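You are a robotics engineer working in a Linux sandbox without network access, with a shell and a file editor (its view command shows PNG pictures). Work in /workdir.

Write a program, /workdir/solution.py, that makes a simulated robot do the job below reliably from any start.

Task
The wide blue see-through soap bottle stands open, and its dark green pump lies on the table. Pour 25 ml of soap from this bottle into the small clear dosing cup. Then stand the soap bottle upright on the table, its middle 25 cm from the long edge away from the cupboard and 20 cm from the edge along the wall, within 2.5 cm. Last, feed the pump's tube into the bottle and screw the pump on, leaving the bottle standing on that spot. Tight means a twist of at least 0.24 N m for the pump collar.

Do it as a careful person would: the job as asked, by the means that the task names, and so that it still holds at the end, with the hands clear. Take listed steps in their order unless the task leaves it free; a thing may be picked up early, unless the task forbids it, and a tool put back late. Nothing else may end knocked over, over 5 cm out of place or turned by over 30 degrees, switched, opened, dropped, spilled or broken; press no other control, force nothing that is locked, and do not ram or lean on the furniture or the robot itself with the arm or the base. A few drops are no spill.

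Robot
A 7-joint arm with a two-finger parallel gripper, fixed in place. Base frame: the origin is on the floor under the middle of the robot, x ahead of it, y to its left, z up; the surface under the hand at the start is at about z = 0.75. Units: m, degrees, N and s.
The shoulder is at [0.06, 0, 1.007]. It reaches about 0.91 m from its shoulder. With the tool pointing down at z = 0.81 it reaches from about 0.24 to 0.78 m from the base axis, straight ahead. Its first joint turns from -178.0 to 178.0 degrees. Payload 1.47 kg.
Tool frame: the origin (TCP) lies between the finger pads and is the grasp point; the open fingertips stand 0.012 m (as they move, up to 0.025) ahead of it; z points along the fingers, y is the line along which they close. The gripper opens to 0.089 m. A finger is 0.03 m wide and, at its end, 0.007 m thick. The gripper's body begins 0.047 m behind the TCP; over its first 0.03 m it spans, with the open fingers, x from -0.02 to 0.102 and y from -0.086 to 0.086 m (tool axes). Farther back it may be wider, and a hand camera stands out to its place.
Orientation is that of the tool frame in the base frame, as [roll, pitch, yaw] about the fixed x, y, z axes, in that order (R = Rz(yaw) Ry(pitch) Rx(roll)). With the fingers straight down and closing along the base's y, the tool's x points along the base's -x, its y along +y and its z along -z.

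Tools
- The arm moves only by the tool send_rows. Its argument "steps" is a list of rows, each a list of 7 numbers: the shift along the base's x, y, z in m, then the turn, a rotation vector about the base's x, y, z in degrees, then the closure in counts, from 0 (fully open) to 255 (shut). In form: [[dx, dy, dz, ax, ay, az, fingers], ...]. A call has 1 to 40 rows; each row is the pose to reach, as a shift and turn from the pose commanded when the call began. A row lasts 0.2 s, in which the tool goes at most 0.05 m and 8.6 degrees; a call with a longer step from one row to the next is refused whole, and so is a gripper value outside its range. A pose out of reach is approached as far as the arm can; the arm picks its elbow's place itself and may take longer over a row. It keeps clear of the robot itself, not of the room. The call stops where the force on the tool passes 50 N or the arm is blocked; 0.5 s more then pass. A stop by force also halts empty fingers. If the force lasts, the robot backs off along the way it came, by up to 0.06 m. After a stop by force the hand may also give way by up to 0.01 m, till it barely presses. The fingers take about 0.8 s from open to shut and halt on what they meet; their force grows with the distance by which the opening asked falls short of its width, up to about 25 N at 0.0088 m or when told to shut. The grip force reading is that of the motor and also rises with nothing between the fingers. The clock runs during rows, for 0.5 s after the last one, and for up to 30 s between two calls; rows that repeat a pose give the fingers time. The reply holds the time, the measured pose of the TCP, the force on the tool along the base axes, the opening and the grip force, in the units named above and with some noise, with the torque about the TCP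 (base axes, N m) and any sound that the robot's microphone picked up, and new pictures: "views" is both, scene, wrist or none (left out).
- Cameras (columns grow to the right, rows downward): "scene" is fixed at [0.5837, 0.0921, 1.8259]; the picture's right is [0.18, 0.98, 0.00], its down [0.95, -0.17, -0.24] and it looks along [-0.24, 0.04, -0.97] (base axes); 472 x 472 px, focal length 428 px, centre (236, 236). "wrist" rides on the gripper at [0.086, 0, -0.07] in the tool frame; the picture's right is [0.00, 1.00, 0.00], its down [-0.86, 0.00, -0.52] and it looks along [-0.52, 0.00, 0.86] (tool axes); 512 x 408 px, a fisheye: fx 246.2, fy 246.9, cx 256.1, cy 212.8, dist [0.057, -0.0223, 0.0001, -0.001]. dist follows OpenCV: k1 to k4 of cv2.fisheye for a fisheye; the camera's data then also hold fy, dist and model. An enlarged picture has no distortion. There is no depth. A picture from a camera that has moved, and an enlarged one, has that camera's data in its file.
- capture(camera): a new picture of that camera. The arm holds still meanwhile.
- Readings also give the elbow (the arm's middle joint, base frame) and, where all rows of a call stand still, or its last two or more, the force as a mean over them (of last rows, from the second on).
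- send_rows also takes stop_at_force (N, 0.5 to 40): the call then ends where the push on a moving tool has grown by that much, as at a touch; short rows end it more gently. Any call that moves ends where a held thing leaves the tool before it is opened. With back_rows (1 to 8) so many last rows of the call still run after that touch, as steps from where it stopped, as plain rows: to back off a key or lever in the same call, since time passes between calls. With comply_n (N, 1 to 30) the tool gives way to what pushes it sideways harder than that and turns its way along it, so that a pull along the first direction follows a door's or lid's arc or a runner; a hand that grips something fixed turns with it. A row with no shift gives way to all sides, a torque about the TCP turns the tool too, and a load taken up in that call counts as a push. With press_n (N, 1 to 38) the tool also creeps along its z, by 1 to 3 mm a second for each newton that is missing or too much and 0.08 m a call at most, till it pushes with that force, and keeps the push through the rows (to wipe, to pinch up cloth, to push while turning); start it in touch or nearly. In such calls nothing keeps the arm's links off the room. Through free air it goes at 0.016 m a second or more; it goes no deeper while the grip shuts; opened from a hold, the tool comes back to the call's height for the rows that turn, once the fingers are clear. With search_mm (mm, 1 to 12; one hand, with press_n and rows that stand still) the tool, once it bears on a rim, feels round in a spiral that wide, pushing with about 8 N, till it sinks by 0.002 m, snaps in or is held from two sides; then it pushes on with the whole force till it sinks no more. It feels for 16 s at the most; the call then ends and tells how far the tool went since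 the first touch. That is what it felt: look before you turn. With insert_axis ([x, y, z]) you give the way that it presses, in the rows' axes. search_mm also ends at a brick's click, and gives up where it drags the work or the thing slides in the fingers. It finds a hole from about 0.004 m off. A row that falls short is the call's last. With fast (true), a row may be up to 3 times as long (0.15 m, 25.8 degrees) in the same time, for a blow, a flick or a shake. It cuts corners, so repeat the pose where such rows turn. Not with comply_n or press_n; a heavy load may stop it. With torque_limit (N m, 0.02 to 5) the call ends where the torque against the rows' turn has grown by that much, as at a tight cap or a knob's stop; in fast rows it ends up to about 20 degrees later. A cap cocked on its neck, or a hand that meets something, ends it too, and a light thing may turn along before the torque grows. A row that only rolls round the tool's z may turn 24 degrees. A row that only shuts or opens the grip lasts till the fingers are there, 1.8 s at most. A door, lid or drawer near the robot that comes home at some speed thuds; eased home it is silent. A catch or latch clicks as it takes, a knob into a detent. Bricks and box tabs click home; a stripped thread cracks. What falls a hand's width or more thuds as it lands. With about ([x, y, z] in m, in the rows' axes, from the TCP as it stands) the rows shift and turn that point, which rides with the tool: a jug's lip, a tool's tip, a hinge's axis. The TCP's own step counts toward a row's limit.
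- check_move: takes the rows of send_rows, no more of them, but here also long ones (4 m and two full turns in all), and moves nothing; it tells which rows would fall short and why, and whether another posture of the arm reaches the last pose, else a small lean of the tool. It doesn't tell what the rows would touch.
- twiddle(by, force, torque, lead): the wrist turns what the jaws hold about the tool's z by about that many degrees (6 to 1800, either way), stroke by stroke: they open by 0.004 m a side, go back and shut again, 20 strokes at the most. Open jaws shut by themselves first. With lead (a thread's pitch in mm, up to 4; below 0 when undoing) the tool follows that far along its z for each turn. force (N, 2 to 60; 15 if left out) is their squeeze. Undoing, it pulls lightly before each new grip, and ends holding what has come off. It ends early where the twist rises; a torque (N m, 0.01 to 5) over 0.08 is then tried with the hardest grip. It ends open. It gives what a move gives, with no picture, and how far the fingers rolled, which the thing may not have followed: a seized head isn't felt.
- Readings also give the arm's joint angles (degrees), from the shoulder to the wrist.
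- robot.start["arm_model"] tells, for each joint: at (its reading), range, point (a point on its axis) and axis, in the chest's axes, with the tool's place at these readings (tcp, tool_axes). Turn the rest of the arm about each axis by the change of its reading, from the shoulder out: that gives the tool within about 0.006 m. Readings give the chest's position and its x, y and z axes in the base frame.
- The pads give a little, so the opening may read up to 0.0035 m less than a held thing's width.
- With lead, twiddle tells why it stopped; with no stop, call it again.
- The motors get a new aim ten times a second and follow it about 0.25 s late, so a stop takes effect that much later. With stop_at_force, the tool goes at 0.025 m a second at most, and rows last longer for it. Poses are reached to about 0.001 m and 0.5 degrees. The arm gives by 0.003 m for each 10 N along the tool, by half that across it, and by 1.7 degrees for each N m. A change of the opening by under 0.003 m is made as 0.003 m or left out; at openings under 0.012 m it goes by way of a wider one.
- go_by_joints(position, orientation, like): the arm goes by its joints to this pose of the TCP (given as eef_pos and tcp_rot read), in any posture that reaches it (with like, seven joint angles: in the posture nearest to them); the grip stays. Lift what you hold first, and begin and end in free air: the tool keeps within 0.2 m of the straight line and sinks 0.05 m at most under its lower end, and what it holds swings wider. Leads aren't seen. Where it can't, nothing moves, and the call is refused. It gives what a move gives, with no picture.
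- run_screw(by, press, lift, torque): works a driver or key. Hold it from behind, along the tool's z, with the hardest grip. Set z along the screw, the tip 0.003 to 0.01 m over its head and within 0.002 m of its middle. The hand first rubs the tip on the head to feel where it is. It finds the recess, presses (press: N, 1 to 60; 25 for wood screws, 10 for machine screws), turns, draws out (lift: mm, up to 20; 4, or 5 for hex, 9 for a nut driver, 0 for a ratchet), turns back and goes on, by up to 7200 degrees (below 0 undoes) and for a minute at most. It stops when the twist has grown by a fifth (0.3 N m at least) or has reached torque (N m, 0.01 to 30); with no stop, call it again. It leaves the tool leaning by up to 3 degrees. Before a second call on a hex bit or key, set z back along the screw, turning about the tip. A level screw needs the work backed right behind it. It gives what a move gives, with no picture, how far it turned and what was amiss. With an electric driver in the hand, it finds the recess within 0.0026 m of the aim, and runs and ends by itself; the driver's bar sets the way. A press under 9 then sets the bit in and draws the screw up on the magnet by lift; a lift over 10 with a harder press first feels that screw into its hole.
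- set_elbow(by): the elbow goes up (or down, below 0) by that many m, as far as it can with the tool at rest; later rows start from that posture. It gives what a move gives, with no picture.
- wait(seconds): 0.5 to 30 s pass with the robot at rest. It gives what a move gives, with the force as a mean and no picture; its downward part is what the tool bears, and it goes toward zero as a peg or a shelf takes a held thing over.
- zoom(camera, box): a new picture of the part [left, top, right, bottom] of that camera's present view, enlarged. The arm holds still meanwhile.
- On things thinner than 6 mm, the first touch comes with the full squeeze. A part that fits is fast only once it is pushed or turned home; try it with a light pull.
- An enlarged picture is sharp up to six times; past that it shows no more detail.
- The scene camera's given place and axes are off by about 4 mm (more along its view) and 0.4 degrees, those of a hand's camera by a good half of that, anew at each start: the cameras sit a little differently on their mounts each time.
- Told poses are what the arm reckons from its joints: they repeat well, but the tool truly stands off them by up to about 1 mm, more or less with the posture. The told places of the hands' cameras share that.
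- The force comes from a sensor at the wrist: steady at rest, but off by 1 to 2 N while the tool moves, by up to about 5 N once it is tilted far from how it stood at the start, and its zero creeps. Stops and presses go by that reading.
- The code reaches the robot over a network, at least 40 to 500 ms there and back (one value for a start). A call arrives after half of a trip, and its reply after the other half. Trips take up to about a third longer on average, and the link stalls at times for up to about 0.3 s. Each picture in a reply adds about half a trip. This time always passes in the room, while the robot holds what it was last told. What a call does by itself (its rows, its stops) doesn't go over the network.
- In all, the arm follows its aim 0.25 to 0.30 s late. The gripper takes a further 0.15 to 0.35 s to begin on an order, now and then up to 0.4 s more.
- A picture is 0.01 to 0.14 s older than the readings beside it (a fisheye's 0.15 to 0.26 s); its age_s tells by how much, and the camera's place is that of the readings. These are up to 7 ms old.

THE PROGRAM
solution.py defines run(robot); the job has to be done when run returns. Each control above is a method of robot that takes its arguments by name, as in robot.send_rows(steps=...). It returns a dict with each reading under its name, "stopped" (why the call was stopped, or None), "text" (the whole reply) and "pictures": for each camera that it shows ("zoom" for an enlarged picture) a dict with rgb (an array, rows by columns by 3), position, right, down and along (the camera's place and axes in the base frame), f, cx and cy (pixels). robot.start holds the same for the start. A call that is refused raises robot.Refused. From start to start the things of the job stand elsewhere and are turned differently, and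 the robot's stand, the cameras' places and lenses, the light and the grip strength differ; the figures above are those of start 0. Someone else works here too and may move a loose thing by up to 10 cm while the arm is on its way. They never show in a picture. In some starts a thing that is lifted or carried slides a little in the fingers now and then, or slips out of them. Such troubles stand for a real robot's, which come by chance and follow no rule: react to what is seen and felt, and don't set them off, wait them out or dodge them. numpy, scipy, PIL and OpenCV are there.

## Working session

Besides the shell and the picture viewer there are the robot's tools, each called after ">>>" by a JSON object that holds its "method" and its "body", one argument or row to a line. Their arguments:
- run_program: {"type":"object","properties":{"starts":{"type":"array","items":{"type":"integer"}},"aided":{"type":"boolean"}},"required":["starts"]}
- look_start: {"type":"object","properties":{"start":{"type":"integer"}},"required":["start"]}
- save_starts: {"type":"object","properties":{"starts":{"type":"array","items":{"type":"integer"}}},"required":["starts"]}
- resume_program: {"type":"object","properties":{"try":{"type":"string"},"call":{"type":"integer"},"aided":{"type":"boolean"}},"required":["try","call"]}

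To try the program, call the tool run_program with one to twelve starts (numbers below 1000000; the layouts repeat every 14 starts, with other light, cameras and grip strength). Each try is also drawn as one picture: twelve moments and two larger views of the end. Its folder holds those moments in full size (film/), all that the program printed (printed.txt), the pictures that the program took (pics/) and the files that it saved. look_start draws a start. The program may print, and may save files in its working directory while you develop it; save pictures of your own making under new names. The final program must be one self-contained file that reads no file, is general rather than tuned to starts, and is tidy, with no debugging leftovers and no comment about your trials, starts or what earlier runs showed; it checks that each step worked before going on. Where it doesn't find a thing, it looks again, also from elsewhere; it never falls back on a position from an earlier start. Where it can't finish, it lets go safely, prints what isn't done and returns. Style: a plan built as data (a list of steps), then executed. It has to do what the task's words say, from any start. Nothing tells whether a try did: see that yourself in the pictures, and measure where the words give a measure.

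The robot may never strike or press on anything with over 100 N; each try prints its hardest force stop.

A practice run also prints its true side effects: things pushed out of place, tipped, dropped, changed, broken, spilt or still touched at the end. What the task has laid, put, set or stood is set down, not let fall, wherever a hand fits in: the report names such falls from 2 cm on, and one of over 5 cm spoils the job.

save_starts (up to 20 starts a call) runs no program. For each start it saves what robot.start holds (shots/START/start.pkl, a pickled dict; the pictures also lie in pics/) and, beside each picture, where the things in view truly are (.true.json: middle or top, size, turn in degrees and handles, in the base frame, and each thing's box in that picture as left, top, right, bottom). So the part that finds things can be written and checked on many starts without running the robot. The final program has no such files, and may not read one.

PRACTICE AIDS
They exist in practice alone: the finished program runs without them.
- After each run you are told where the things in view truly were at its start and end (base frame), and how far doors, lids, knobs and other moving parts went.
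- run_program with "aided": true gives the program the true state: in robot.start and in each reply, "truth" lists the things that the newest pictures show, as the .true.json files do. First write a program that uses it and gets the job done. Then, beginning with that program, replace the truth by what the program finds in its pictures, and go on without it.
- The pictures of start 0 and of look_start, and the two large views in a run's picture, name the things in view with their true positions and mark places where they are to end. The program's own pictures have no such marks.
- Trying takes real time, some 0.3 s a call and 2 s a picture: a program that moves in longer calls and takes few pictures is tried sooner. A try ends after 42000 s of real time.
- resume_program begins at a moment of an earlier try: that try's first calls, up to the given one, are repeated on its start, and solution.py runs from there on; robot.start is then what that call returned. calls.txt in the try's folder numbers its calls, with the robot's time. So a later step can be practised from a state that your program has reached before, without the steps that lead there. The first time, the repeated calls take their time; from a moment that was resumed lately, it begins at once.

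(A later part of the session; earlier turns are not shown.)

```bash
cd /workdir; ls dev dev/src; wc -l dev/src/*; cat dev/mk.sh; cat dev/src/b_plan* dev/src/f_plan*
```

```text
dev:
base.py
e1.py
e2.py
e3.py
e4.py
e5.py
e6.py
e7.py
e8.py
ed.py
exp_common.py
lib.py
mk.sh
mont.py
p1.py
p2.py
p3.py
p4.py
p5.py
p6.py
p7.py
p8.py
sheet.py
sheet_s0.png
sheet_s1.png
sheet_w0.png
sheet_w1.png
short.sh
src
src_045
src_old
st.py
sum.sh
t.png
t1.py
t2.py
t3.py
t4.py
t5.py
t6.py
v1.py
v10.py
v11.py
v12.py
v13.py
v14.py
v15.py
v16.py
v17.py
v18.py
v19.py
v2.py
v20.py
v21.py
v22.py
v23.py
v24.py
v25.py
v26.py
v27.py
v28.py
v29.py
v3.py
v30.py
v31.py
v32.py
v33.py
v4.py
v40.py
v41.py
v42.py
v43.py
v44.py
v5.py
v6.py
v7.py
v8.py
v9.py
x1.py
x10.py
x2.py
x3.py
x4.py
x5.py
x6.py
x7.py
x8.py
x9.py
xcommon.py
xdebug.py
zs.py

dev/src:
a_head.py
b_plan.py
c_arm.py
d1_fit.py
d2_survey.py
d3_things.py
e1_hand.py
e2_job.py
f_plan.py
   90 dev/src/a_head.py
  185 dev/src/b_plan.py
  166 dev/src/c_arm.py
  107 dev/src/d1_fit.py
   79 dev/src/d2_survey.py
  146 dev/src/d3_things.py
  225 dev/src/e1_hand.py
  304 dev/src/e2_job.py
   58 dev/src/f_plan.py
 1360 total
#!/bin/bash
# dev/mk.sh "DEBUG dict" [experiment file] ; dev/mk.sh final
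cd /workdir; cat dev/src/[a-f]*_*.py > solution.py
[ "$1" = final ] && exit
{ echo; echo "DEBUG = $1"; cat dev/xdebug.py $2; } >> solution.py

# ---------------------------------------------------------------- postures and clearance

WIDEST = 0.0888
MAST = np.array([-0.11, 0.168])      # the post on the robot's stand
MAST_RADIUS = 0.03


def hand_balls(opening):
    """Balls (x, y, z, radius) in the tool's frame that cover the hand and its camera."""
    pairs = [(0.028, -0.078, 0.038), (0.062, -0.050, 0.028), (opening / 2 + 0.006, -0.002, 0.018)]
    return np.array([[0, 0, -0.125, 0.048], [-0.04, 0, -0.10, 0.025], [0.086, 0, -0.072, 0.026], [0.06, 0, -0.115, 0.022],
                     *([0, side * y, z, radius] for y, z, radius in pairs for side in (-1, 1))])


class Linkage:
    """Forward and inverse kinematics of the arm, for many postures at once."""

    def __init__(self, start):
        model, chest = start["arm_model"], np.array(start["chest position"])
        self.zero, self.limits = np.array(model["at"]), np.array(model["range"])
        self.points, self.axes = np.array(model["point"]) + chest, unit(model["axis"])
        self.tool = Pose(np.array(model["tcp"]) + chest,
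                         Rotation.from_matrix(np.array(model["tool_axes"]).T).as_matrix())
        self.shoulder = self.points[1]

    def forward(self, q):
        """Tool places, tool axes, joint places and joint axes of the postures q."""
        q = np.atleast_2d(q)
        R, shift = np.tile(np.eye(3), (len(q), 1, 1)), np.zeros((len(q), 3))
        points, axes = np.empty((len(q), 7, 3)), np.empty((len(q), 7, 3))
        for i in range(7):
            points[:, i], axes[:, i] = R @ self.points[i] + shift, R @ self.axes[i]
            a = np.radians(q[:, i] - self.zero[i])[:, None, None]
            k = np.cross(np.eye(3), self.axes[i])
            R = R @ (np.eye(3) + np.sin(a) * k + (1 - np.cos(a)) * (k @ k))
            shift = points[:, i] - R @ self.points[i]
        return R @ self.tool.p + shift, R @ self.tool.R, points, axes

    def pose(self, q):
        p, R = self.forward(q)[:2]
        return Pose(p[0], R[0])

    def solve(self, p, R, q, rounds):
        """Postures near q that reach the poses (p, R), and which of them do."""
        for _ in range(rounds):
            here, axes_here, points, axes = self.forward(q)
            spin = Rotation.from_matrix(R @ axes_here.transpose(0, 2, 1)).as_rotvec()
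            miss = np.hstack([p - here, 0.3 * spin])
            size = np.linalg.norm(miss, axis=1)
            J = np.concatenate([np.cross(axes, here[:, None] - points), 0.3 * axes], axis=2)
            wish = miss * np.minimum(1, 0.1 / (size + 1e-9))[:, None]
            step = J @ np.linalg.solve(J.transpose(0, 2, 1) @ J + 3e-4 * np.eye(6), wish[..., None])
            q = np.clip(q + np.degrees(step[..., 0]), *self.limits.T)
        return q, size < 0.001

    def slack(self, q):
        return np.minimum(q - self.limits[:, 0], self.limits[:, 1] - q).min(axis=-1)

    def balls(self, q, tool_balls):
        """Middles and radii of balls that cover the arm (first eight) and the hand."""
        p, R, points, _ = self.forward(q)
        shoulder, upper, elbow, wrist, flange = (points[:, i] for i in (1, 2, 3, 5, 6))
        motor = flange - 0.09 * R[:, :, 2]
        arm = [(shoulder + upper) / 2, elbow, 0.7 * elbow + 0.3 * wrist, 0.45 * elbow + 0.55 * wrist,
               0.2 * elbow + 0.8 * wrist, wrist, motor, flange - 0.03 * R[:, :, 2]]
        hand = p[:, None] + tool_balls[:, :3] @ R.transpose(0, 2, 1)
        radii = np.r_[0.075, 0.09, 0.085, 0.08, 0.065, 0.07, 0.06, 0.048, tool_balls[:, 3]]
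        return np.concatenate([np.stack(arm, axis=1), hand], axis=1), radii


class Room:
    """What the arm has to keep clear of: table, wall, mast, clutter and the things of the job."""

    CELL = 0.01
    LOW, HIGH = np.array([0.1, -0.7, TABLE_Z]), np.array([1.1, 0.8, TABLE_Z + 0.4])

    def __init__(self):
        self.wall = (np.array([0.0, 1.0]), 0.52)        # outward normal and offset; cautious till seen
        self.unseen_top = TABLE_Z + 0.17                # how high things may stand till they are seen
        self.heights, self.clutter = np.inf, None
        self.things = {}                                # thing: balls that cover it

    @classmethod
    def grid(cls, cell):
        x, y = np.meshgrid(*(np.arange(low, high + cell / 2, cell) for low, high in zip(cls.LOW[:2], cls.HIGH[:2])), indexing="ij")
        return np.dstack([x, y, np.full_like(x, TABLE_Z)])

    def set_clutter(self, heights):
        levels = (np.arange(round((self.HIGH[2] - self.LOW[2]) / self.CELL) + 1) - 0.5) * self.CELL
        solid = (levels <= heights[..., None]) & (heights[..., None] > 0)
        solid[0, 0, 0] = True
        self.heights, self.unseen_top = heights, TABLE_Z
        self.clutter = ndimage.distance_transform_edt(~solid) * self.CELL - self.CELL / 2

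    def put(self, thing, balls):
        """Makes a thing an obstacle of its own, and no longer part of the clutter."""
        self.things[thing] = balls
        gaps = np.linalg.norm(self.grid(self.CELL)[..., None, :2] - balls[:, :2], axis=-1) - balls[:, 3]
        self.set_clutter(np.where(gaps.min(axis=-1) < 0.018, 0.0, self.heights))

    def distance(self, X, ignore=None):
        """Distance of the points X from the nearest obstacle."""
        d = np.minimum(X[..., 2] - self.unseen_top, self.wall[1] - X[..., :2] @ self.wall[0])
        d = np.minimum(d, np.linalg.norm(X[..., :2] - MAST, axis=-1) - MAST_RADIUS)
        if self.clutter is not None:
            cells = np.moveaxis((X - self.LOW) / self.CELL, -1, 0)
            d = np.minimum(d, ndimage.map_coordinates(self.clutter, cells, order=1, cval=1.0))
        for thing, balls in self.things.items():
            for ball in balls if thing is not ignore else ():
                d = np.minimum(d, np.linalg.norm(X - ball[:3], axis=-1) - ball[3])
        return d


Choice = namedtuple("Choice", "cost key q")


class Planner:
    """Picks postures for straight moves, and routes through free air between postures."""

    def __init__(self, linkage, room):
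        self.linkage, self.room = linkage, room
        self.random = np.random.default_rng(1)

    def clearance(self, q, tool_balls, ignore=None):
        X, radii = self.linkage.balls(q, tool_balls)
        free = (self.room.distance(X, ignore) - radii).min(axis=1)
        shoulder = self.linkage.shoulder
        far, far_radii = X[:, 5:], radii[5:]
        column = np.hypot(np.linalg.norm(far[..., :2] - shoulder[:2], axis=-1), np.maximum(far[..., 2] - shoulder[2], 0))
        upper_arm = np.linalg.norm(far - X[:, :1], axis=-1)
        return np.minimum(free, (np.minimum(column - 0.06, upper_arm - 0.05) - far_radii).min(axis=1))

    def choices(self, paths, q_now, tool_balls, ignore=None, seeds=24):
        """Ranks the paths ({key: poses}, all equally long) with a posture to begin each in."""
        keys = [key for key in paths for _ in range(seeds)]
        p = np.array([[pose.p for pose in paths[key]] for key in keys])
        R = np.array([[pose.R for pose in paths[key]] for key in keys])
        q = self.random.uniform(-1, 1, (len(keys), 7)) * [25, 25, 15, 35, 130, 80, 170] + [0, 20, 0, 105, 0, 30, 0]
        q[:, 0] += np.degrees(np.arctan2(p[:, 0, 1], p[:, 0, 0] - self.linkage.shoulder[0]))
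        q[::seeds] = q_now
        first, good = self.linkage.solve(p[:, 0], R[:, 0], q, 40)
        q, free, slack, effort = first, np.inf, np.inf, 0.0
        for i in range(p.shape[1]):
            before = q
            q, reached = self.linkage.solve(p[:, i], R[:, i], q, 8)
            good &= reached & (np.abs(q - before).max(axis=1) < 45)
            effort = effort + np.abs(q - before).max(axis=1)
            free = np.minimum(free, self.clearance(q, tool_balls, ignore))
            slack = np.minimum(slack, self.linkage.slack(q))
        good &= (free > 0.002) & (slack > 4)
        cost = (np.maximum(0, 0.04 - free) * 100 + np.maximum(0, 25 - slack) / 8 + np.abs(first[:, 2]) / 50
                + effort / 150 + np.abs(first - q_now) @ [1, 1, 1, 1, 1, 1, 0.4] / 200)
        return [Choice(cost[i], keys[i], first[i]) for i in np.argsort(cost) if good[i]]

    def route(self, q_from, q_to, tool_balls, upright=None):
        """Postures to pass on the way, or None. `upright` is (direction in the tool, greatest tilt)."""
        ends = self.clearance(np.array([q_from, q_to]), tool_balls)
        shares = np.linspace(0, 1, 14)[:, None]
        needed = np.minimum(0.015, ends.min() - 0.004)

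        def judge(vias):
            nodes = np.concatenate([np.tile(q_from, (len(vias), 1, 1)), vias, np.tile(q_to, (len(vias), 1, 1))], axis=1)
            legs = np.diff(nodes, axis=1)
            q = (nodes[:, :-1, None] + shares * legs[:, :, None]).reshape(-1, 7)
            free = self.clearance(q, tool_balls).reshape(len(vias), -1)
            fault = np.maximum(0, needed - free).max(axis=1) * 100
            if upright is not None:
                tilt = np.degrees(np.arccos(np.clip(self.linkage.forward(q)[1][:, 2] @ upright[0], -1, 1)))
                fault += np.maximum(0, tilt.reshape(len(vias), -1) - upright[1]).max(axis=1) / 10
            length = np.linalg.norm(legs * [2, 2, 1, 1.5, 1, 1, 0.5], axis=2).sum(axis=1)
            return 20 * fault + 60 * np.maximum(0, 0.04 - free).mean(axis=1) + length / 200, fault, free.min(axis=1)

        best = q_from + np.array([[1 / 3], [2 / 3]]) * (q_to - q_from)
        cost, fault, free = (value[0] for value in judge(best[None]))
        if fault == 0 and free >= min(0.03, ends.min() - 0.002):
            return [q_to]
        for spread in (30, 30, 20, 20, 12, 12, 8, 8, 4, 4):
            vias = best + self.random.normal(0, 1, (120, 2, 7)) * self.random.uniform(0.2, 1, (120, 1, 1)) * spread
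            vias = np.clip(vias, self.linkage.limits[:, 0] + 6, self.linkage.limits[:, 1] - 6)
            costs, faults, _ = judge(vias)
            if costs.min() < cost:
                best, cost, fault = vias[costs.argmin()], costs.min(), faults[costs.argmin()]
        return [*best, q_to] if fault == 0 else None



# ---------------------------------------------------------------- the plan

Step = namedtuple("Step", "title act due tries")

# The first step that is due is done next, so a step is done again if its result is lost.
PLAN = [
    Step("set down what has slid in the fingers", Job.free_hand, lambda job: job.loose, 8),
    Step("look over the table", Job.look_over_table, lambda job: job.survey is None, 8),
    Step("find the dosing cup", lambda job: job.find(CUP), lambda job: not job.dosed and CUP not in job.places, 6),
    Step("check the hand's camera", Job.check_camera, lambda job: not job.camera_checked, 4),
    Step("measure out the bottle's spot", Job.measure_spot, lambda job: job.spot is None, 3),
    Step("find the soap bottle", Job.find_bottle, lambda job: job.held is not BOTTLE and BOTTLE not in job.places, 8),
    Step("pick up the bottle", Job.take_bottle,
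         lambda job: job.held is not BOTTLE and not job.fed and not (job.dosed and job.on_spot(0.012)), 8),
    Step("pour the dose into the cup", Job.pour, lambda job: not job.dosed, 6),
    Step("stand the bottle on its spot", Job.stand_bottle, lambda job: job.held is BOTTLE, 6),
    Step("find the pump", lambda job: job.find(PUMP), lambda job: not job.fed and job.held is None and PUMP not in job.places, 8),
    Step("pick up the pump", lambda job: job.take(PUMP), lambda job: not job.fed and job.held is None, 8),
    Step("feed the tube into the bottle", Job.feed_tube, lambda job: not job.fed, 8),
    Step("see how the pump sits", Job.inspect, lambda job: job.seat is None, 14),
    Step("ease the jammed collar", Job.ease_collar, lambda job: job.screwed and job.seat > (HEAD.SEATED + HEAD.RESTING) / 2, 3),
    Step("screw the pump down", Job.screw_pump, lambda job: not job.screwed, 14),
    Step("tighten the collar on the spot", Job.tighten, lambda job: job.tugs < TUGS or not job.on_spot(0.012), 12),
]


def attempt(job, title, act, refusal):
    """Does a step and backs out of it; returns whether it worked."""
    try:
        act(job)
        job.withdraw()
        return True
    except (Trouble, refusal) as trouble:
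        print(f"{title}: {trouble}")
        job.recover()
        return False


def give_up(job, refusal):
    for by_touch in (False, True):
        attempt(job, "let go", lambda job: job.free_hand(by_touch), refusal)
    if job.held:
        print(f"There is no safe way to set the {job.held.name} down; the hand keeps hold of it.")
    print("Not done:", "; ".join(step.title for step in PLAN if step.due(job)))


def run(robot):
    job, tries, failed_sides = Job(robot), Counter(), defaultdict(list)
    while step := next((step for step in PLAN if step.due(job)), None):
        tries[step.title] += 1
        job.shunned = failed_sides[step.title]
        if tries[step.title] > step.tries:
            return give_up(job, robot.Refused)
        if not attempt(job, step.title, step.act, robot.Refused):
            job.shunned.append(job.side)
    print(f"Done, with {job.dose:.1f} ml in the cup.")
```

```bash
cd /workdir; cat dev/src/e2_job*
```

```text
# ---------------------------------------------------------------- the job

DOSE = 25.0                     # ml
SPOT = (0.25, 0.20)             # from the table's near edge and from its edge at the wall
TUGS, HARDEST_PRESS = 4, 25.0   # rounds of tugs that make the collar tight, and the N that hold the bottle meanwhile
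FEED_HEIGHTS = (0.138, 0.10, 0.055, 0.031, HEAD.RESTING)        # of the pump's base over the mouth
TRICKLE = 0.45                  # degrees from one look to the next while the soap runs
AFTERFLOW = (0.0, 1.5), (1.0, 4.0)      # ml a second in the stream, and the ml that follow when the bottle is tipped back


class Job(Worker):
    """The steps of the job, and how far it has come."""

    def __init__(self, robot):
        super().__init__(robot)
        self.spot = None
        self.dose, self.dry_tilt = 0.0, 77.0
        self.camera_checked = self.fed = self.screwed = False
        self.seat = None                        # how high the pump was seen to sit over the mouth
        self.tugs, self.press = 0, 21.0         # good rounds of tugs at the collar, and the press for the next

    @property
    def dosed(self):
        return self.dose > DOSE - 2

    def on_spot(self, within):
        return BOTTLE in self.places and np.linalg.norm(self.places[BOTTLE].base[:2] - self.spot) < within

    def free_hand(self, by_touch=False):
        if self.held:
            done_with = self.held is BOTTLE and self.dosed
            self.set_down(BOTTLE.resting(self.spot) if done_with else self.first_places[self.held], by_touch)

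    def look_over_table(self):
        self.free_hand()
        self.survey_table()

    def check_camera(self):
        """Sees the cup from three sides: what does not agree is the error in the camera's told place."""
        sides, rows, seen = [], [], []
        for _ in range(3):
            sides.append(self.look_at(self.places[CUP].base + 0.024 * UP, 0.26, sides))
            seen.append(self.confirm(CUP).base - TABLE_Z * UP)
            rows.append(np.hstack([np.eye(3)[:, :2], self.arm.pose.R]))
        solution, squares = np.linalg.lstsq(np.vstack(rows), np.ravel(seen), rcond=None)[:2]
        if squares[0] > 0.004 ** 2:
            raise Trouble("the views of the cup do not agree")
        self.arm.camera_error += solution[2:]
        self.note(CUP, CUP.resting(solution[:2]))
        self.camera_checked = True

    def measure_spot(self):
        def spot(edges):
            return np.linalg.solve([normal for normal, _ in edges], [offset for _, offset in edges] - np.array(SPOT))

        picture = Edges(self.look_out(*LOOKOUTS[0]))
        edges, scores = zip(*(picture.table_edge(edge, spot(self.edges)) for edge in self.edges))
        if min(scores) < 0.4:
            self.survey = self.edges = None
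            raise Trouble("the table's edges do not show clearly")
        self.edges, self.spot = edges, spot(edges)

    def take_bottle(self):
        self.free_hand()
        self.take(BOTTLE)

    def pouring(self, azimuth, tilt):
        """The pose in which the tilted bottle's lip is over the cup, and its foot clear of the table."""
        ahead, cos, sin = heading(azimuth), math.cos(math.radians(tilt)), math.sin(math.radians(tilt))
        height = max(0.076, 0.035 + 0.134 * cos + 0.0225 * sin) + 0.002 * max(0, 60 - tilt)
        cup = self.places[CUP].base
        easier = 0.008 * max(0, 70 - tilt) * (0.5 * heading(bearing(cup)) - cup)     # toward the middle of the arm's reach
        lip = on_table(cup + 0.002 * ahead + easier, height)
        return self.holding(lip + 0.01 * (sin * UP - cos * ahead), cos * UP + sin * ahead, hand_axes(azimuth, BOTTLE.PITCH + tilt))

    def read_cup(self, confirm=True):
        """Reads how much soap shows in the cup; returns the time of that reading."""
        view = self.arm.close_up(CUP.balls(self.places[CUP]))
        self.dose = CUP.content(self.confirm(CUP, Edges(view)) if confirm else self.places[CUP], view)
        return self.arm.reply["t"]

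    def tip(self, azimuth, by, rows, after=0.0):
        """Tips the hand by just so much, after so many seconds, and keeps the lip over the cup."""
        here, aim = self.arm.pose, self.pouring(azimuth, self.tilt + by)
        R = turn(heading(azimuth + 90), by) @ here.R
        shares = np.arange(1 - round(after / ROW_TIME), rows + 1).clip(0) / rows
        stopped = self.arm.follow(between(here, Pose(aim.p + (aim.R - R) @ self.grip.base, R), shares))
        if stopped:
            raise Trouble(f"the hand did not tip: {stopped}")

    def tip_till_soap_comes(self, azimuth):
        """Tips the bottle bit by bit till the soap runs; a cup that is nearly full is topped up in this way."""
        self.read_cup()
        step = (1.3, 5) if self.dose < 5 else (TRICKLE, 1)
        enough = self.dose + 0.8 if self.dose < DOSE - 7 else DOSE - 1.3
        while self.dose < enough:
            self.check_firm_grip()
            if self.tilt > 104:
                raise Trouble("no soap comes")
            self.tip(azimuth, *step)
            self.arm.rest(0.5)
            self.read_cup()

    def trickle(self, azimuth):
        """Keeps a thin stream going, and ends it when the soap in the cup and what will still follow make up the dose."""
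        time, rate = self.read_cup(confirm=False), 0.0
        poured = self.dose
        while (lack := DOSE - poured - np.interp(rate, *AFTERFLOW)) > 2.2:
            self.tip(azimuth, TRICKLE, 1)
            before, then = self.dose, time
            time = self.read_cup(confirm=False)
            rate = (rate + (self.dose - before) / (time - then)) / 2
            poured = max(self.dose, poured + 1.4)       # the level shows late while the soap only drips
        self.tip(azimuth, -10, 3, after=max(lack, 0) / max(rate, 1.5))

    def pour(self):
        azimuth = self.reach({a: [self.pouring(a, tilt) for tilt in (40, 55, 70, 85, 100)] for a in range(-180, 180, 15)},
                             ignore=CUP, mind_load=True)
        for tilt in (55, 70, self.dry_tilt):
            self.confirm(CUP)
            self.check_firm_grip()
            self.way_out.insert(0, self.arm.pose)
            self.arm.move(self.pouring(azimuth, tilt), 0.015)
        self.tip_till_soap_comes(azimuth)
        self.dry_tilt = self.tilt - 4
        self.trickle(azimuth)
        self.arm.rest(3.0)
        self.arm.move(self.way_out.pop(0), 0.015)
        self.arm.rest(2.0)
        self.read_cup()
        if not self.dosed:
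            raise Trouble(f"only {self.dose:.1f} ml are in the cup")

    def stand_bottle(self):
        self.set_down(BOTTLE.resting(self.spot))

    def feeding(self, azimuth, height):
        """The pose in which the pump's base is so high over the mouth, its tube in the mouth's middle."""
        R = self.holding(0, -UP, hand_axes(azimuth, 38) @ turn(UP, 180)).R
        bend = np.interp(height, *PUMP.JOINTS.T) * self.grip.side
        return Pose(on_table(self.places[BOTTLE].base, BOTTLE.base_height + height) - R @ (self.grip.base + bend), R)

    def feed_tube(self):
        azimuth = self.reach({a: [shifted(self.feeding(a, 0.15), -0.08 * heading(a)), *(self.feeding(a, h) for h in FEED_HEIGHTS)]
                              for a in range(-180, 180, 15)}, ignore=BOTTLE)
        self.way_out = [self.arm.pose]
        for _ in range(2):
            self.check_firm_grip()
            self.locate_bottle()
            self.arm.move(self.feeding(azimuth, FEED_HEIGHTS[0]), 0.015)
        try:
            self.lower_pump(azimuth)
        except Trouble:
            if self.still_held():
                raise
            print("the pump slipped out of the fingers over the bottle")
        self.let_go(PUMP.opening)
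        self.fed, self.seat = True, None
        self.note_head(HEAD.RESTING)
        back = shifted(self.arm.pose, -0.06 * self.arm.pose.R[:, 2])
        self.way_out = [back, shifted(back, 0.1 * UP)]

    def lower_pump(self, azimuth):
        """Lowers the tube into the bottle in stages, and then the collar onto the neck."""
        for height in FEED_HEIGHTS[1:-1]:
            self.way_out.insert(0, self.arm.pose)
            self.check_firm_grip()
            goal = self.feeding(azimuth, height)
            self.arm.line(goal, 0.01, stop_at_force=3.5)
            if self.arm.pose.p[2] > goal.p[2] + 0.006:
                raise Trouble("the tube caught on the bottle's mouth")
        self.way_out.insert(0, self.arm.pose)
        goal = self.feeding(azimuth, HEAD.RESTING)
        if self.lower(goal) > 0.007:
            self.feel_for_neck()
            if self.lower(Pose(np.r_[self.arm.pose.p[:2], goal.p[2]], goal.R)) > 0.007:
                raise Trouble("the collar does not go over the bottle's neck")

    def feel_for_neck(self):
        """Taps the collar on the neck's rim, in a widening spiral, till it sinks."""
        rim, lift = self.arm.pose.p[2], 0.005 * UP
        self.arm.nudge([-lift / 2])
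        for step in np.diff([0.0006 * math.sqrt(i) * heading(137.5 * i) for i in range(30)], axis=0):
            if self.arm.pose.p[2] < rim - 0.0014:
                return
            self.arm.nudge([lift, lift + step, lift + step, step, step])

    def locate_bottle(self):
        """Confirms the bottle's place, and makes it exact by knowing that it stands on the table."""
        edges = Edges(self.arm.close_up(BOTTLE.balls(self.places[BOTTLE])))
        standing = BOTTLE.resting(self.confirm(BOTTLE, edges).base)
        self.note(BOTTLE, edges.find(BOTTLE, standing, BOTTLE.PLAY_ON_TABLE)[0])

    def note_head(self, height):
        """Notes the pump's head so high over the bottle's mouth."""
        side = self.places[HEAD].side if HEAD in self.places else heading(0)
        self.note(HEAD, Lie(self.places[BOTTLE].base + height * UP, -UP, side))

    def find_bottle(self):
        self.find(BOTTLE)
        if self.fed:
            self.note_head(HEAD.RESTING)
            self.seat = None

    def inspect(self):
        """Looks from the side where the bottle stands and how high the pump sits on it."""
        self.look_at(self.places[HEAD].base, 0.25, pitch=145)
        head = self.sight(HEAD, self.places[HEAD])
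        if head is None:
            self.confirm(BOTTLE)
            self.note_head(HEAD.RESTING)
            head = self.sight(HEAD, self.places[HEAD])
        if head is None:
            self.fed = self.screwed = False
            self.forget(HEAD)
            self.miss(PUMP, self.places[BOTTLE].base)
            raise Trouble("the pump is not on the bottle")
        self.note_closed_bottle(head._replace(side=self.places[HEAD].side))     # the nozzle shows well only from above
        self.seat = head.base[2] - self.places[BOTTLE].base[2]

    def grip_collar(self, sweep):
        """Takes the collar from above, with the nozzle between the fingers and room to turn clockwise."""
        def path(lean):
            head = self.places[HEAD]
            azimuth, at = bearing(head.side) + lean, on_table(head.base, BOTTLE.base_height + 0.014)
            return [Pose(at + 0.08 * UP, hand_axes(azimuth, 90)), *(Pose(at, hand_axes(azimuth - a, 90)) for a in range(0, sweep + 1, 30))]

        seat, self.seat = self.seat, None           # after any trouble here the pump is looked at anew
        self.arm.open_to(PUMP.opening)
        for _ in range(3):
            lean = self.reach({lean: path(lean) for lean in (0, 180)}, ignore=HEAD)
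            expected, head = self.places[HEAD], self.sight(HEAD, self.places[HEAD])
            if head is None:
                raise Trouble("the pump's head is not where it was")
            self.note_closed_bottle(head)
            if angle_between(head.side, expected.side) < 15:
                break
        above, at = path(lean)[:2]
        self.arm.move(above)
        self.way_out = [above]
        if self.arm.line(at, 0.01, stop_at_force=5):
            raise Trouble("the fingers met something on their way to the collar")
        self.arm.shut()
        if abs(self.arm.opening - PUMP.width) > 0.003:
            self.arm.open_to(PUMP.opening)
            raise Trouble("the fingers did not shut on the collar")
        self.seat = seat
        return self.arm.pose

    def note_closed_bottle(self, head):
        self.note(HEAD, head)
        self.note(BOTTLE, BOTTLE.resting(head.base))

    def release_collar(self, gripped):
        """Takes the load off, lets go, and notes where the hand has taken the pump since the pose `gripped`."""
        self.arm.follow([self.arm.pose] * 10, press_n=1)
        head = in_room(in_tool(self.places[HEAD], gripped), self.arm.pose)
        self.arm.open_to(PUMP.opening)
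        self.note_closed_bottle(Lie(np.r_[head.base[:2], self.places[HEAD].base[2]], -UP, heading(bearing(head.side))))
        self.way_out = [shifted(self.arm.pose, 0.08 * UP)]

    def twist(self, press, angles, **options):
        """Presses the collar down, which holds the bottle to the table, and turns it clockwise through the angles."""
        self.arm.follow([self.arm.pose] * 12, press_n=press)
        pose = self.arm.pose
        return self.arm.follow([Pose(pose.p, turn(UP, -a) @ pose.R) for a in angles], press_n=press, **options)

    def screw_pump(self):
        gripped = self.grip_collar(150)
        stopped = self.twist(18, range(10, 151, 10), torque_limit=0.09)
        self.release_collar(gripped)
        if stopped:
            self.screwed, self.seat, self.tugs = True, None, 0

    def ease_collar(self):
        """Turns a collar that has jammed before it is down back again."""
        self.screwed = False
        gripped = self.grip_collar(0)
        self.twist(18, range(-10, -61, -10))
        self.release_collar(gripped)

    def tighten(self):
        """Tugs at the collar in jerks, pressing it down as hard as the grip bears."""
        gripped = self.grip_collar(120)
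        if not self.on_spot(0.007):
            self.shift_to_spot()
        top = self.arm.pose.p[2]
        self.twist(self.press, np.repeat(range(9, 118, 9), 3))
        self.release_collar(gripped)
        slid = top - self.arm.pose.p[2]
        self.press = min(self.press + (-2 if slid > 0.009 else 2 if slid < 0.003 else 0), HARDEST_PRESS)
        self.tugs += slid < 0.009
        if self.tugs >= TUGS:
            self.seat = None

    def shift_to_spot(self):
        """Moves the closed bottle by its collar, just clear of the table, back onto its spot."""
        here = self.arm.pose
        there = Pose(np.r_[self.spot, here.p[2]], here.R)
        self.arm.line(shifted(here, 0.003 * UP))
        self.arm.line(shifted(there, 0.003 * UP), 0.01, stop_at_force=5)
        self.arm.line(shifted(self.arm.pose, -0.003 * UP))
```

```bash
cd /workdir; cat dev/src/a_head.py dev/src/c_arm.py dev/src/d1_fit.py
```

```text
"""Dose soap into a cup, stand the bottle on its spot, and screw its pump on.

The job is the list PLAN at the end of this file. Each step looks before it acts and checks
what it did. Lengths are in metres, angles in degrees, places in the robot's base frame.
"""
import math
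from collections import Counter, defaultdict, namedtuple

import cv2
import numpy as np
from scipy import ndimage
from scipy.spatial.transform import Rotation

UP = np.array([0.0, 0.0, 1.0])
TABLE_Z = 0.75


class Trouble(Exception):
    """A step did not work; the message says what was seen or felt."""


# ---------------------------------------------------------------- geometry

Pose = namedtuple("Pose", "p R")
Lie = namedtuple("Lie", "base axis side")       # where a thing is, its axis, and a direction across it


def unit(v):
    v = np.asarray(v, float)
    return v / np.linalg.norm(v, axis=-1, keepdims=True)


def turn(axis, degrees):
    return Rotation.from_rotvec(unit(axis) * math.radians(degrees)).as_matrix()


def turn_onto(a, b):
    """The smallest rotation that takes direction a to direction b."""
    return Rotation.align_vectors([unit(b)], [unit(a)])[0].as_matrix()


def angle_between(a, b):
    return math.degrees(math.acos(np.clip(unit(a) @ unit(b), -1, 1)))


def heading(degrees):
    return np.array([math.cos(math.radians(degrees)), math.sin(math.radians(degrees)), 0.0])


def bearing(v):
    return math.degrees(math.atan2(v[1], v[0]))


def wrapped(degrees):
    return (degrees + 180) % 360 - 180


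def on_table(xy, height=0.0):
    return np.array([xy[0], xy[1], TABLE_Z + height])


def hand_axes(azimuth, pitch):
    """Tool axes with the fingers toward `azimuth`, `pitch` below level, the camera above or ahead."""
    ahead, a = heading(azimuth), math.radians(pitch)
    z = ahead * math.cos(a) - UP * math.sin(a)
    x = ahead * math.sin(a) + UP * math.cos(a)
    return np.column_stack([x, np.cross(z, x), z])


def shifted(pose, by):
    return Pose(pose.p + by, pose.R)


def between(a, b, shares):
    spin = Rotation.from_matrix(b.R @ a.R.T).as_rotvec()
    return [Pose(a.p + (b.p - a.p) * s, Rotation.from_rotvec(spin * s).as_matrix() @ a.R) for s in shares]


def in_tool(lie, pose):
    return Lie((lie.base - pose.p) @ pose.R, lie.axis @ pose.R, lie.side @ pose.R)


def in_room(lie, pose):
    return Lie(pose.p + lie.base @ pose.R.T, lie.axis @ pose.R.T, lie.side @ pose.R.T)


def varied(lie, rows):
    """Lies near a given one: rows of a shift, a tilt as a rotation vector, and a roll about the axis."""
    spin = Rotation.from_rotvec(rows[..., 3:6], degrees=True) * Rotation.from_rotvec(rows[..., 6:] * lie.axis, degrees=True)
    return Lie(lie.base + rows[..., :3], spin.apply(lie.axis), spin.apply(lie.side))

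# ---------------------------------------------------------------- the robot

ROW_TIME = 0.2


class View:
    """A picture with its camera."""

    def __init__(self, picture):
        self.rgb = np.asarray(picture["rgb"], np.float32)
        self.position = np.array(picture["position"], float)
        self.axes = unit([picture["right"], picture["down"], picture["along"]])
        self.focal = np.array([picture["f"], picture.get("fy", picture["f"])])
        self.centre = np.array([picture["cx"], picture["cy"]])
        self.bend = picture["dist"] if picture.get("model") == "fisheye" else None
        self.size = np.array(self.rgb.shape[1::-1])

    def pixels(self, X):
        c = (np.asarray(X) - self.position) @ self.axes.T
        if self.bend is None:
            return self.centre - 0.5 + self.focal * c[..., :2] / np.maximum(c[..., 2:], 1e-6)
        r = np.maximum(np.linalg.norm(c[..., :2], axis=-1, keepdims=True), 1e-9)
        return self.centre - 0.5 + self.focal * c[..., :2] / r * self.bent(np.arctan2(r, c[..., 2:]))

    def bent(self, a):
        return a * np.polyval([*self.bend[::-1], 1], np.minimum(a, 1.4) ** 2)

    def rays(self):
        """The direction in which each pixel looks."""
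        xy = (np.dstack(np.meshgrid(*map(np.arange, self.size))) + 0.5 - self.centre) / self.focal
        if self.bend is None:
            return unit(np.concatenate([xy, np.ones_like(xy[..., :1])], axis=-1)) @ self.axes
        r = np.maximum(np.linalg.norm(xy, axis=-1, keepdims=True), 1e-9)
        angles = np.linspace(0, 1.5, 300)
        a = np.interp(r, self.bent(angles), angles)
        return np.concatenate([xy / r * np.sin(a), np.cos(a)], axis=-1) @ self.axes

    def on_table(self):
        """Where each pixel's ray meets the table's plane."""
        rays = self.rays()
        return self.position + rays * (TABLE_Z - self.position[2]) / np.minimum(rays[..., 2:], -1e-3)

    def sample(self, image, uv, outside=np.nan):
        """Values of an image of this view's size at the pixels uv."""
        flat = np.asarray(uv, np.float32).reshape(-1, 2)
        rows = np.resize(flat, (len(flat) // 1024 + 1, 1024, 2))
        values = cv2.remap(image, rows, None, cv2.INTER_LINEAR, borderValue=(outside,) * 4)
        return values.reshape(-1, *image.shape[2:])[:len(flat)].reshape(*np.shape(uv)[:-1], *image.shape[2:])


class Arm:
    """The robot's controls in terms of poses and postures."""

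    def __init__(self, robot, room):
        self.robot = robot
        self.linkage = Linkage(robot.start)
        self.planner = Planner(self.linkage, room)
        self.closure = 0
        self.reply = robot.start
        self.lens = View(robot.start["pictures"]["wrist"])
        self.mount = Pose((self.lens.position - self.pose.p) @ self.pose.R, self.lens.axes @ self.pose.R)
        self.camera_error = np.zeros(3)         # how far the hand's camera sits from its told place

    @property
    def pose(self):
        return Pose(np.array(self.reply["eef_pos"]), Rotation.from_euler("xyz", self.reply["tcp_rot"], degrees=True).as_matrix())

    @property
    def q(self):
        return np.array(self.reply["joint angles"])

    @property
    def opening(self):
        return self.reply["grip_width"]

    def call(self, control, **arguments):
        reply = getattr(self.robot, control)(**arguments)
        if "eef_pos" in reply:
            self.reply = reply
        return reply

    def follow(self, poses, **options):
        """Goes through the poses, a row each; returns why it stopped early, or None."""
        for i in range(0, len(poses), 40):
            here = self.pose
            rows = [[*(pose.p - here.p).tolist(), *Rotation.from_matrix(pose.R @ here.R.T).as_rotvec(degrees=True).tolist(),
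                     self.closure] for pose in poses[i:i + 40]]
            stopped = self.call("send_rows", steps=rows, **options)["stopped"]
            if stopped:
                return stopped
        return None

    def nudge(self, shifts):
        """Shifts the commanded pose, a row for each shift."""
        self.call("send_rows", steps=[[*shift.tolist(), 0, 0, 0, self.closure] for shift in shifts])

    def line(self, goal, stride=0.03, **options):
        """Goes straight to a pose, easing in and out."""
        here = self.pose
        spin = math.degrees(Rotation.from_matrix(goal.R @ here.R.T).magnitude())
        count = math.ceil(1.5 * max(np.linalg.norm(goal.p - here.p) / stride, spin / 6, 0.1))
        s = np.arange(1, count + 1) / count
        return self.follow(between(here, goal, s * s * (3 - 2 * s)), **options)

    def move(self, goal, stride=0.03):
        """A straight move that nothing may stop."""
        stopped = self.line(goal, stride)
        if stopped or np.linalg.norm(self.pose.p - goal.p) > 0.006:
            raise Trouble(f"a move did not arrive: {stopped}")

    def travel(self, q_goal, tool_balls, upright=None):
        """Goes through free air to a posture; returns whether it got there."""
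        route = self.planner.route(self.q, q_goal, tool_balls, upright)
        if route is None:
            return False
        for q_from, q_to in zip([self.q, *route], route):
            hops = math.ceil(max(np.abs((q_to - q_from) / [50, 40, 50, 50, 50, 50, 120]).max(), 0.01))
            for i in range(1, hops + 1):
                if not self.hop(q_from + (q_to - q_from) * i / hops):
                    return False
        return True

    def hop(self, q):
        pose = self.linkage.pose(q)
        try:
            reply = self.call("go_by_joints", position=pose.p.tolist(), like=q.tolist(),
                              orientation=Rotation.from_matrix(pose.R).as_euler("xyz", degrees=True).tolist())
        except self.robot.Refused:
            return False
        if reply["stopped"]:
            raise Trouble(f"a move did not arrive: {reply['stopped']}")
        return True

    def open_to(self, width):
        self.closure = int(round(255 * (1 - min(width, WIDEST) / WIDEST)))
        self.call("send_rows", steps=[[0, 0, 0, 0, 0, 0, self.closure]])

    def shut(self):
        self.open_to(0.0)

    def rest(self, seconds):
        self.call("wait", seconds=seconds)

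    def overview(self):
        return View(self.call("capture", camera="scene")["pictures"]["scene"])

    def picture(self):
        return self.corrected(self.call("capture", camera="wrist")["pictures"]["wrist"])

    def close_up(self, balls):
        """An enlarged picture from the hand's camera that takes in these balls."""
        pose, lens = self.pose, self.lens
        lens.position, lens.axes = pose.p + pose.R @ self.mount.p, self.mount.R @ pose.R.T
        middles = lens.pixels(balls[:, :3])
        radii = lens.focal[0] * np.arctan((balls[:, 3:] + 0.008) / np.linalg.norm(balls[:, :3] - lens.position, axis=1, keepdims=True))
        low, high = (middles - radii).min(axis=0), (middles + radii).max(axis=0)
        half = np.clip((high - low).max() / 2, 42, 190)
        u, v = np.clip((low + high) / 2, half, lens.size - half)
        box = [int(u - half), int(v - half), int(u + half), int(v + half)]
        return self.corrected(self.call("zoom", camera="wrist", box=box)["pictures"]["zoom"])

    def corrected(self, picture):
        view = View(picture)
        view.position -= self.pose.R @ self.camera_error
        return view


# ---------------------------------------------------------------- fitting outlines to pictures

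class Shape:
    """A turned shape. Its points are (place along the axis, radius), given in millimetres.

    `solids` are convex profiles; `rings` are circles that show all round, `bands` only in front.
    """

    def __init__(self, solids, rings=(), bands=(), spacing=3.0):
        sides = []
        circles = [(*ring, 1, 0, -1, 0) for ring in rings] + [(*band, 0, 1, 0, 0) for band in bands]
        for profile in map(np.array, solids):
            steps = np.diff(profile, axis=0)
            normals = unit(steps[:, ::-1] * [-1, 1])
            circles += np.hstack([profile[1:-1], normals[:-1], normals[1:]]).tolist()
            for first, step in zip(profile, steps):
                count = math.ceil(step[0] / spacing)
                sides += [(*(first + step * (i + 0.5) / count) / 1000, -step[1] / step[0], hand)
                          for i in range(count) for hand in (-1, 1)]
        self.sides = np.reshape(sides, (-1, 4)).T
        self.circles = np.reshape([(s / 1000, r / 1000, angle, *normals) for s, r, *normals in circles
                                   for angle in np.linspace(-np.pi, np.pi, int(6.3 * r / spacing) + 8, endpoint=False)], (-1, 7)).T

    def outline(self, base, axis, eye):
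        """Points of the outline seen from `eye`, the directions across it, and which of them show."""
        base, axis = np.broadcast_arrays(np.atleast_2d(base)[:, None], np.atleast_2d(axis)[:, None])
        height = ((eye - base) * axis).sum(axis=-1)
        toward = eye - base - height[..., None] * axis
        away = np.linalg.norm(toward, axis=-1) + 1e-9
        toward = toward / away[..., None]
        aside = np.cross(axis, toward)

        def around(angle):
            return np.cos(angle)[..., None] * toward + np.sin(angle)[..., None] * aside

        s, r, slope, hand = self.sides
        cosine = (r + slope * (s - height)) / away
        out = around(hand * np.arccos(np.clip(cosine, -1, 1)))
        sides = base + s[:, None] * axis + r[:, None] * out, out + slope[:, None] * axis, np.abs(cosine) < 1
        s, r, angle, *normals = self.circles
        points = base + s[:, None] * axis + r[:, None] * around(angle)
        before, after = (ns * (height - s) + nr * (away * np.cos(angle) - r) > 0 for ns, nr in (normals[:2], normals[2:]))
        circles = points, np.cross(points - eye, around(angle + np.pi / 2)), before != after
        return joined(sides, circles)


def joined(*outlines):
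    return tuple(np.concatenate(parts, axis=1) for parts in zip(*outlines))


class Edges:
    """The edges of a picture, with their direction as a doubled angle."""

    def __init__(self, view):
        self.view = view
        smooth = cv2.GaussianBlur(np.log(view.rgb + 15), (0, 0), 0.9)
        gx, gy = cv2.Sobel(smooth, -1, 1, 0), cv2.Sobel(smooth, -1, 0, 1)
        strength = (gx * gx + gy * gy).sum(axis=2)
        level = strength / 2 + cv2.GaussianBlur(strength, (0, 0), 1.5) / 2 + 8 * np.median(strength)
        self.field = np.dstack([(gx * gx - gy * gy).sum(axis=2), 2 * (gx * gy).sum(axis=2)]) / level[..., None]

    def support(self, field, points, across, shows):
        """How well each outline lies along edges, from -1 to 1."""
        points, values = points[shows], np.full(shows.shape, np.nan)
        uv = self.view.pixels(points)
        du, dv = unit(self.view.pixels(points + 1e-4 * unit(across[shows] + 1e-12)) - uv + 1e-12).T
        edge = self.view.sample(field, uv)
        values[shows] = edge[:, 0] * (du * du - dv * dv) + 2 * edge[:, 1] * du * dv
        return np.nansum(values, axis=1) / np.maximum(np.isfinite(values).sum(axis=1), 1 + shows.sum(axis=1) / 2)

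    def fit(self, outline, reach, pixels):
        """The numbers within `reach` of zero whose outline lies best on the edges, and how well.

        `outline` takes rows of numbers; `pixels` is how far the outline may be off at first.
        """
        random, reach = np.random.default_rng(0), np.array(reach, float)
        rows = reach * random.uniform(-1, 1, (1500, len(reach))) * np.linspace(0, 20, 1500).clip(0, 1)[:, None]
        for blur in np.geomspace(max(pixels / 10, 2.0), 0.6, 3 + 3 * np.count_nonzero(reach)):
            scores = self.support(cv2.GaussianBlur(self.field, (0, 0), blur), *outline(rows))
            best = rows[np.argsort(-scores)[:24]]
            spread = (best[random.integers(24, size=300)] - best[random.integers(24, size=300)]) * random.uniform(0.1, 0.9, (300, 1))
            jitter = random.normal(0, 1, spread.shape) * reach * blur / pixels / 3
            rows = np.vstack([best, np.clip(best[random.integers(12, size=300)] + spread + jitter, -reach, reach)])
        return best[0], float(scores.max())

    def find(self, thing, guess, reach, frame=Pose(np.zeros(3), np.eye(3))):
        """How a thing lies within `reach` (as for `varied`, in the frame's axes) of a guess, and how well that fits."""
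        eye, local = self.view.position, in_tool(guess, frame)
        pixels = self.view.focal[0] * max(reach[:3]) / np.linalg.norm(guess.base - eye)
        change, score = self.fit(lambda rows: thing.outline(in_room(varied(local, rows), frame), eye), reach, pixels)
        return in_room(varied(local, change), frame), score

    def table_edge(self, edge, near):
        """A table's edge (outward normal, offset) made exact about a place, and how well it fits."""
        outward = np.r_[edge[0], 0]
        middle = on_table(near) + outward * (edge[1] - edge[0] @ near)
        along, steps = np.cross(UP, outward), np.linspace(-0.18, 0.18, 120)

        def outline(rows):
            points = middle + steps[:, None] * along + (rows[:, :1] + rows[:, 1:] * steps)[..., None] * outward
            return points, np.broadcast_to(outward, points.shape), np.ones(points.shape[:2], bool)

        (shift, slant), score = self.fit(outline, [0.025, 0.1], 15)
        normal = unit(outward - slant * along)
        return (normal[:2], normal @ (middle + shift * outward)), score
```

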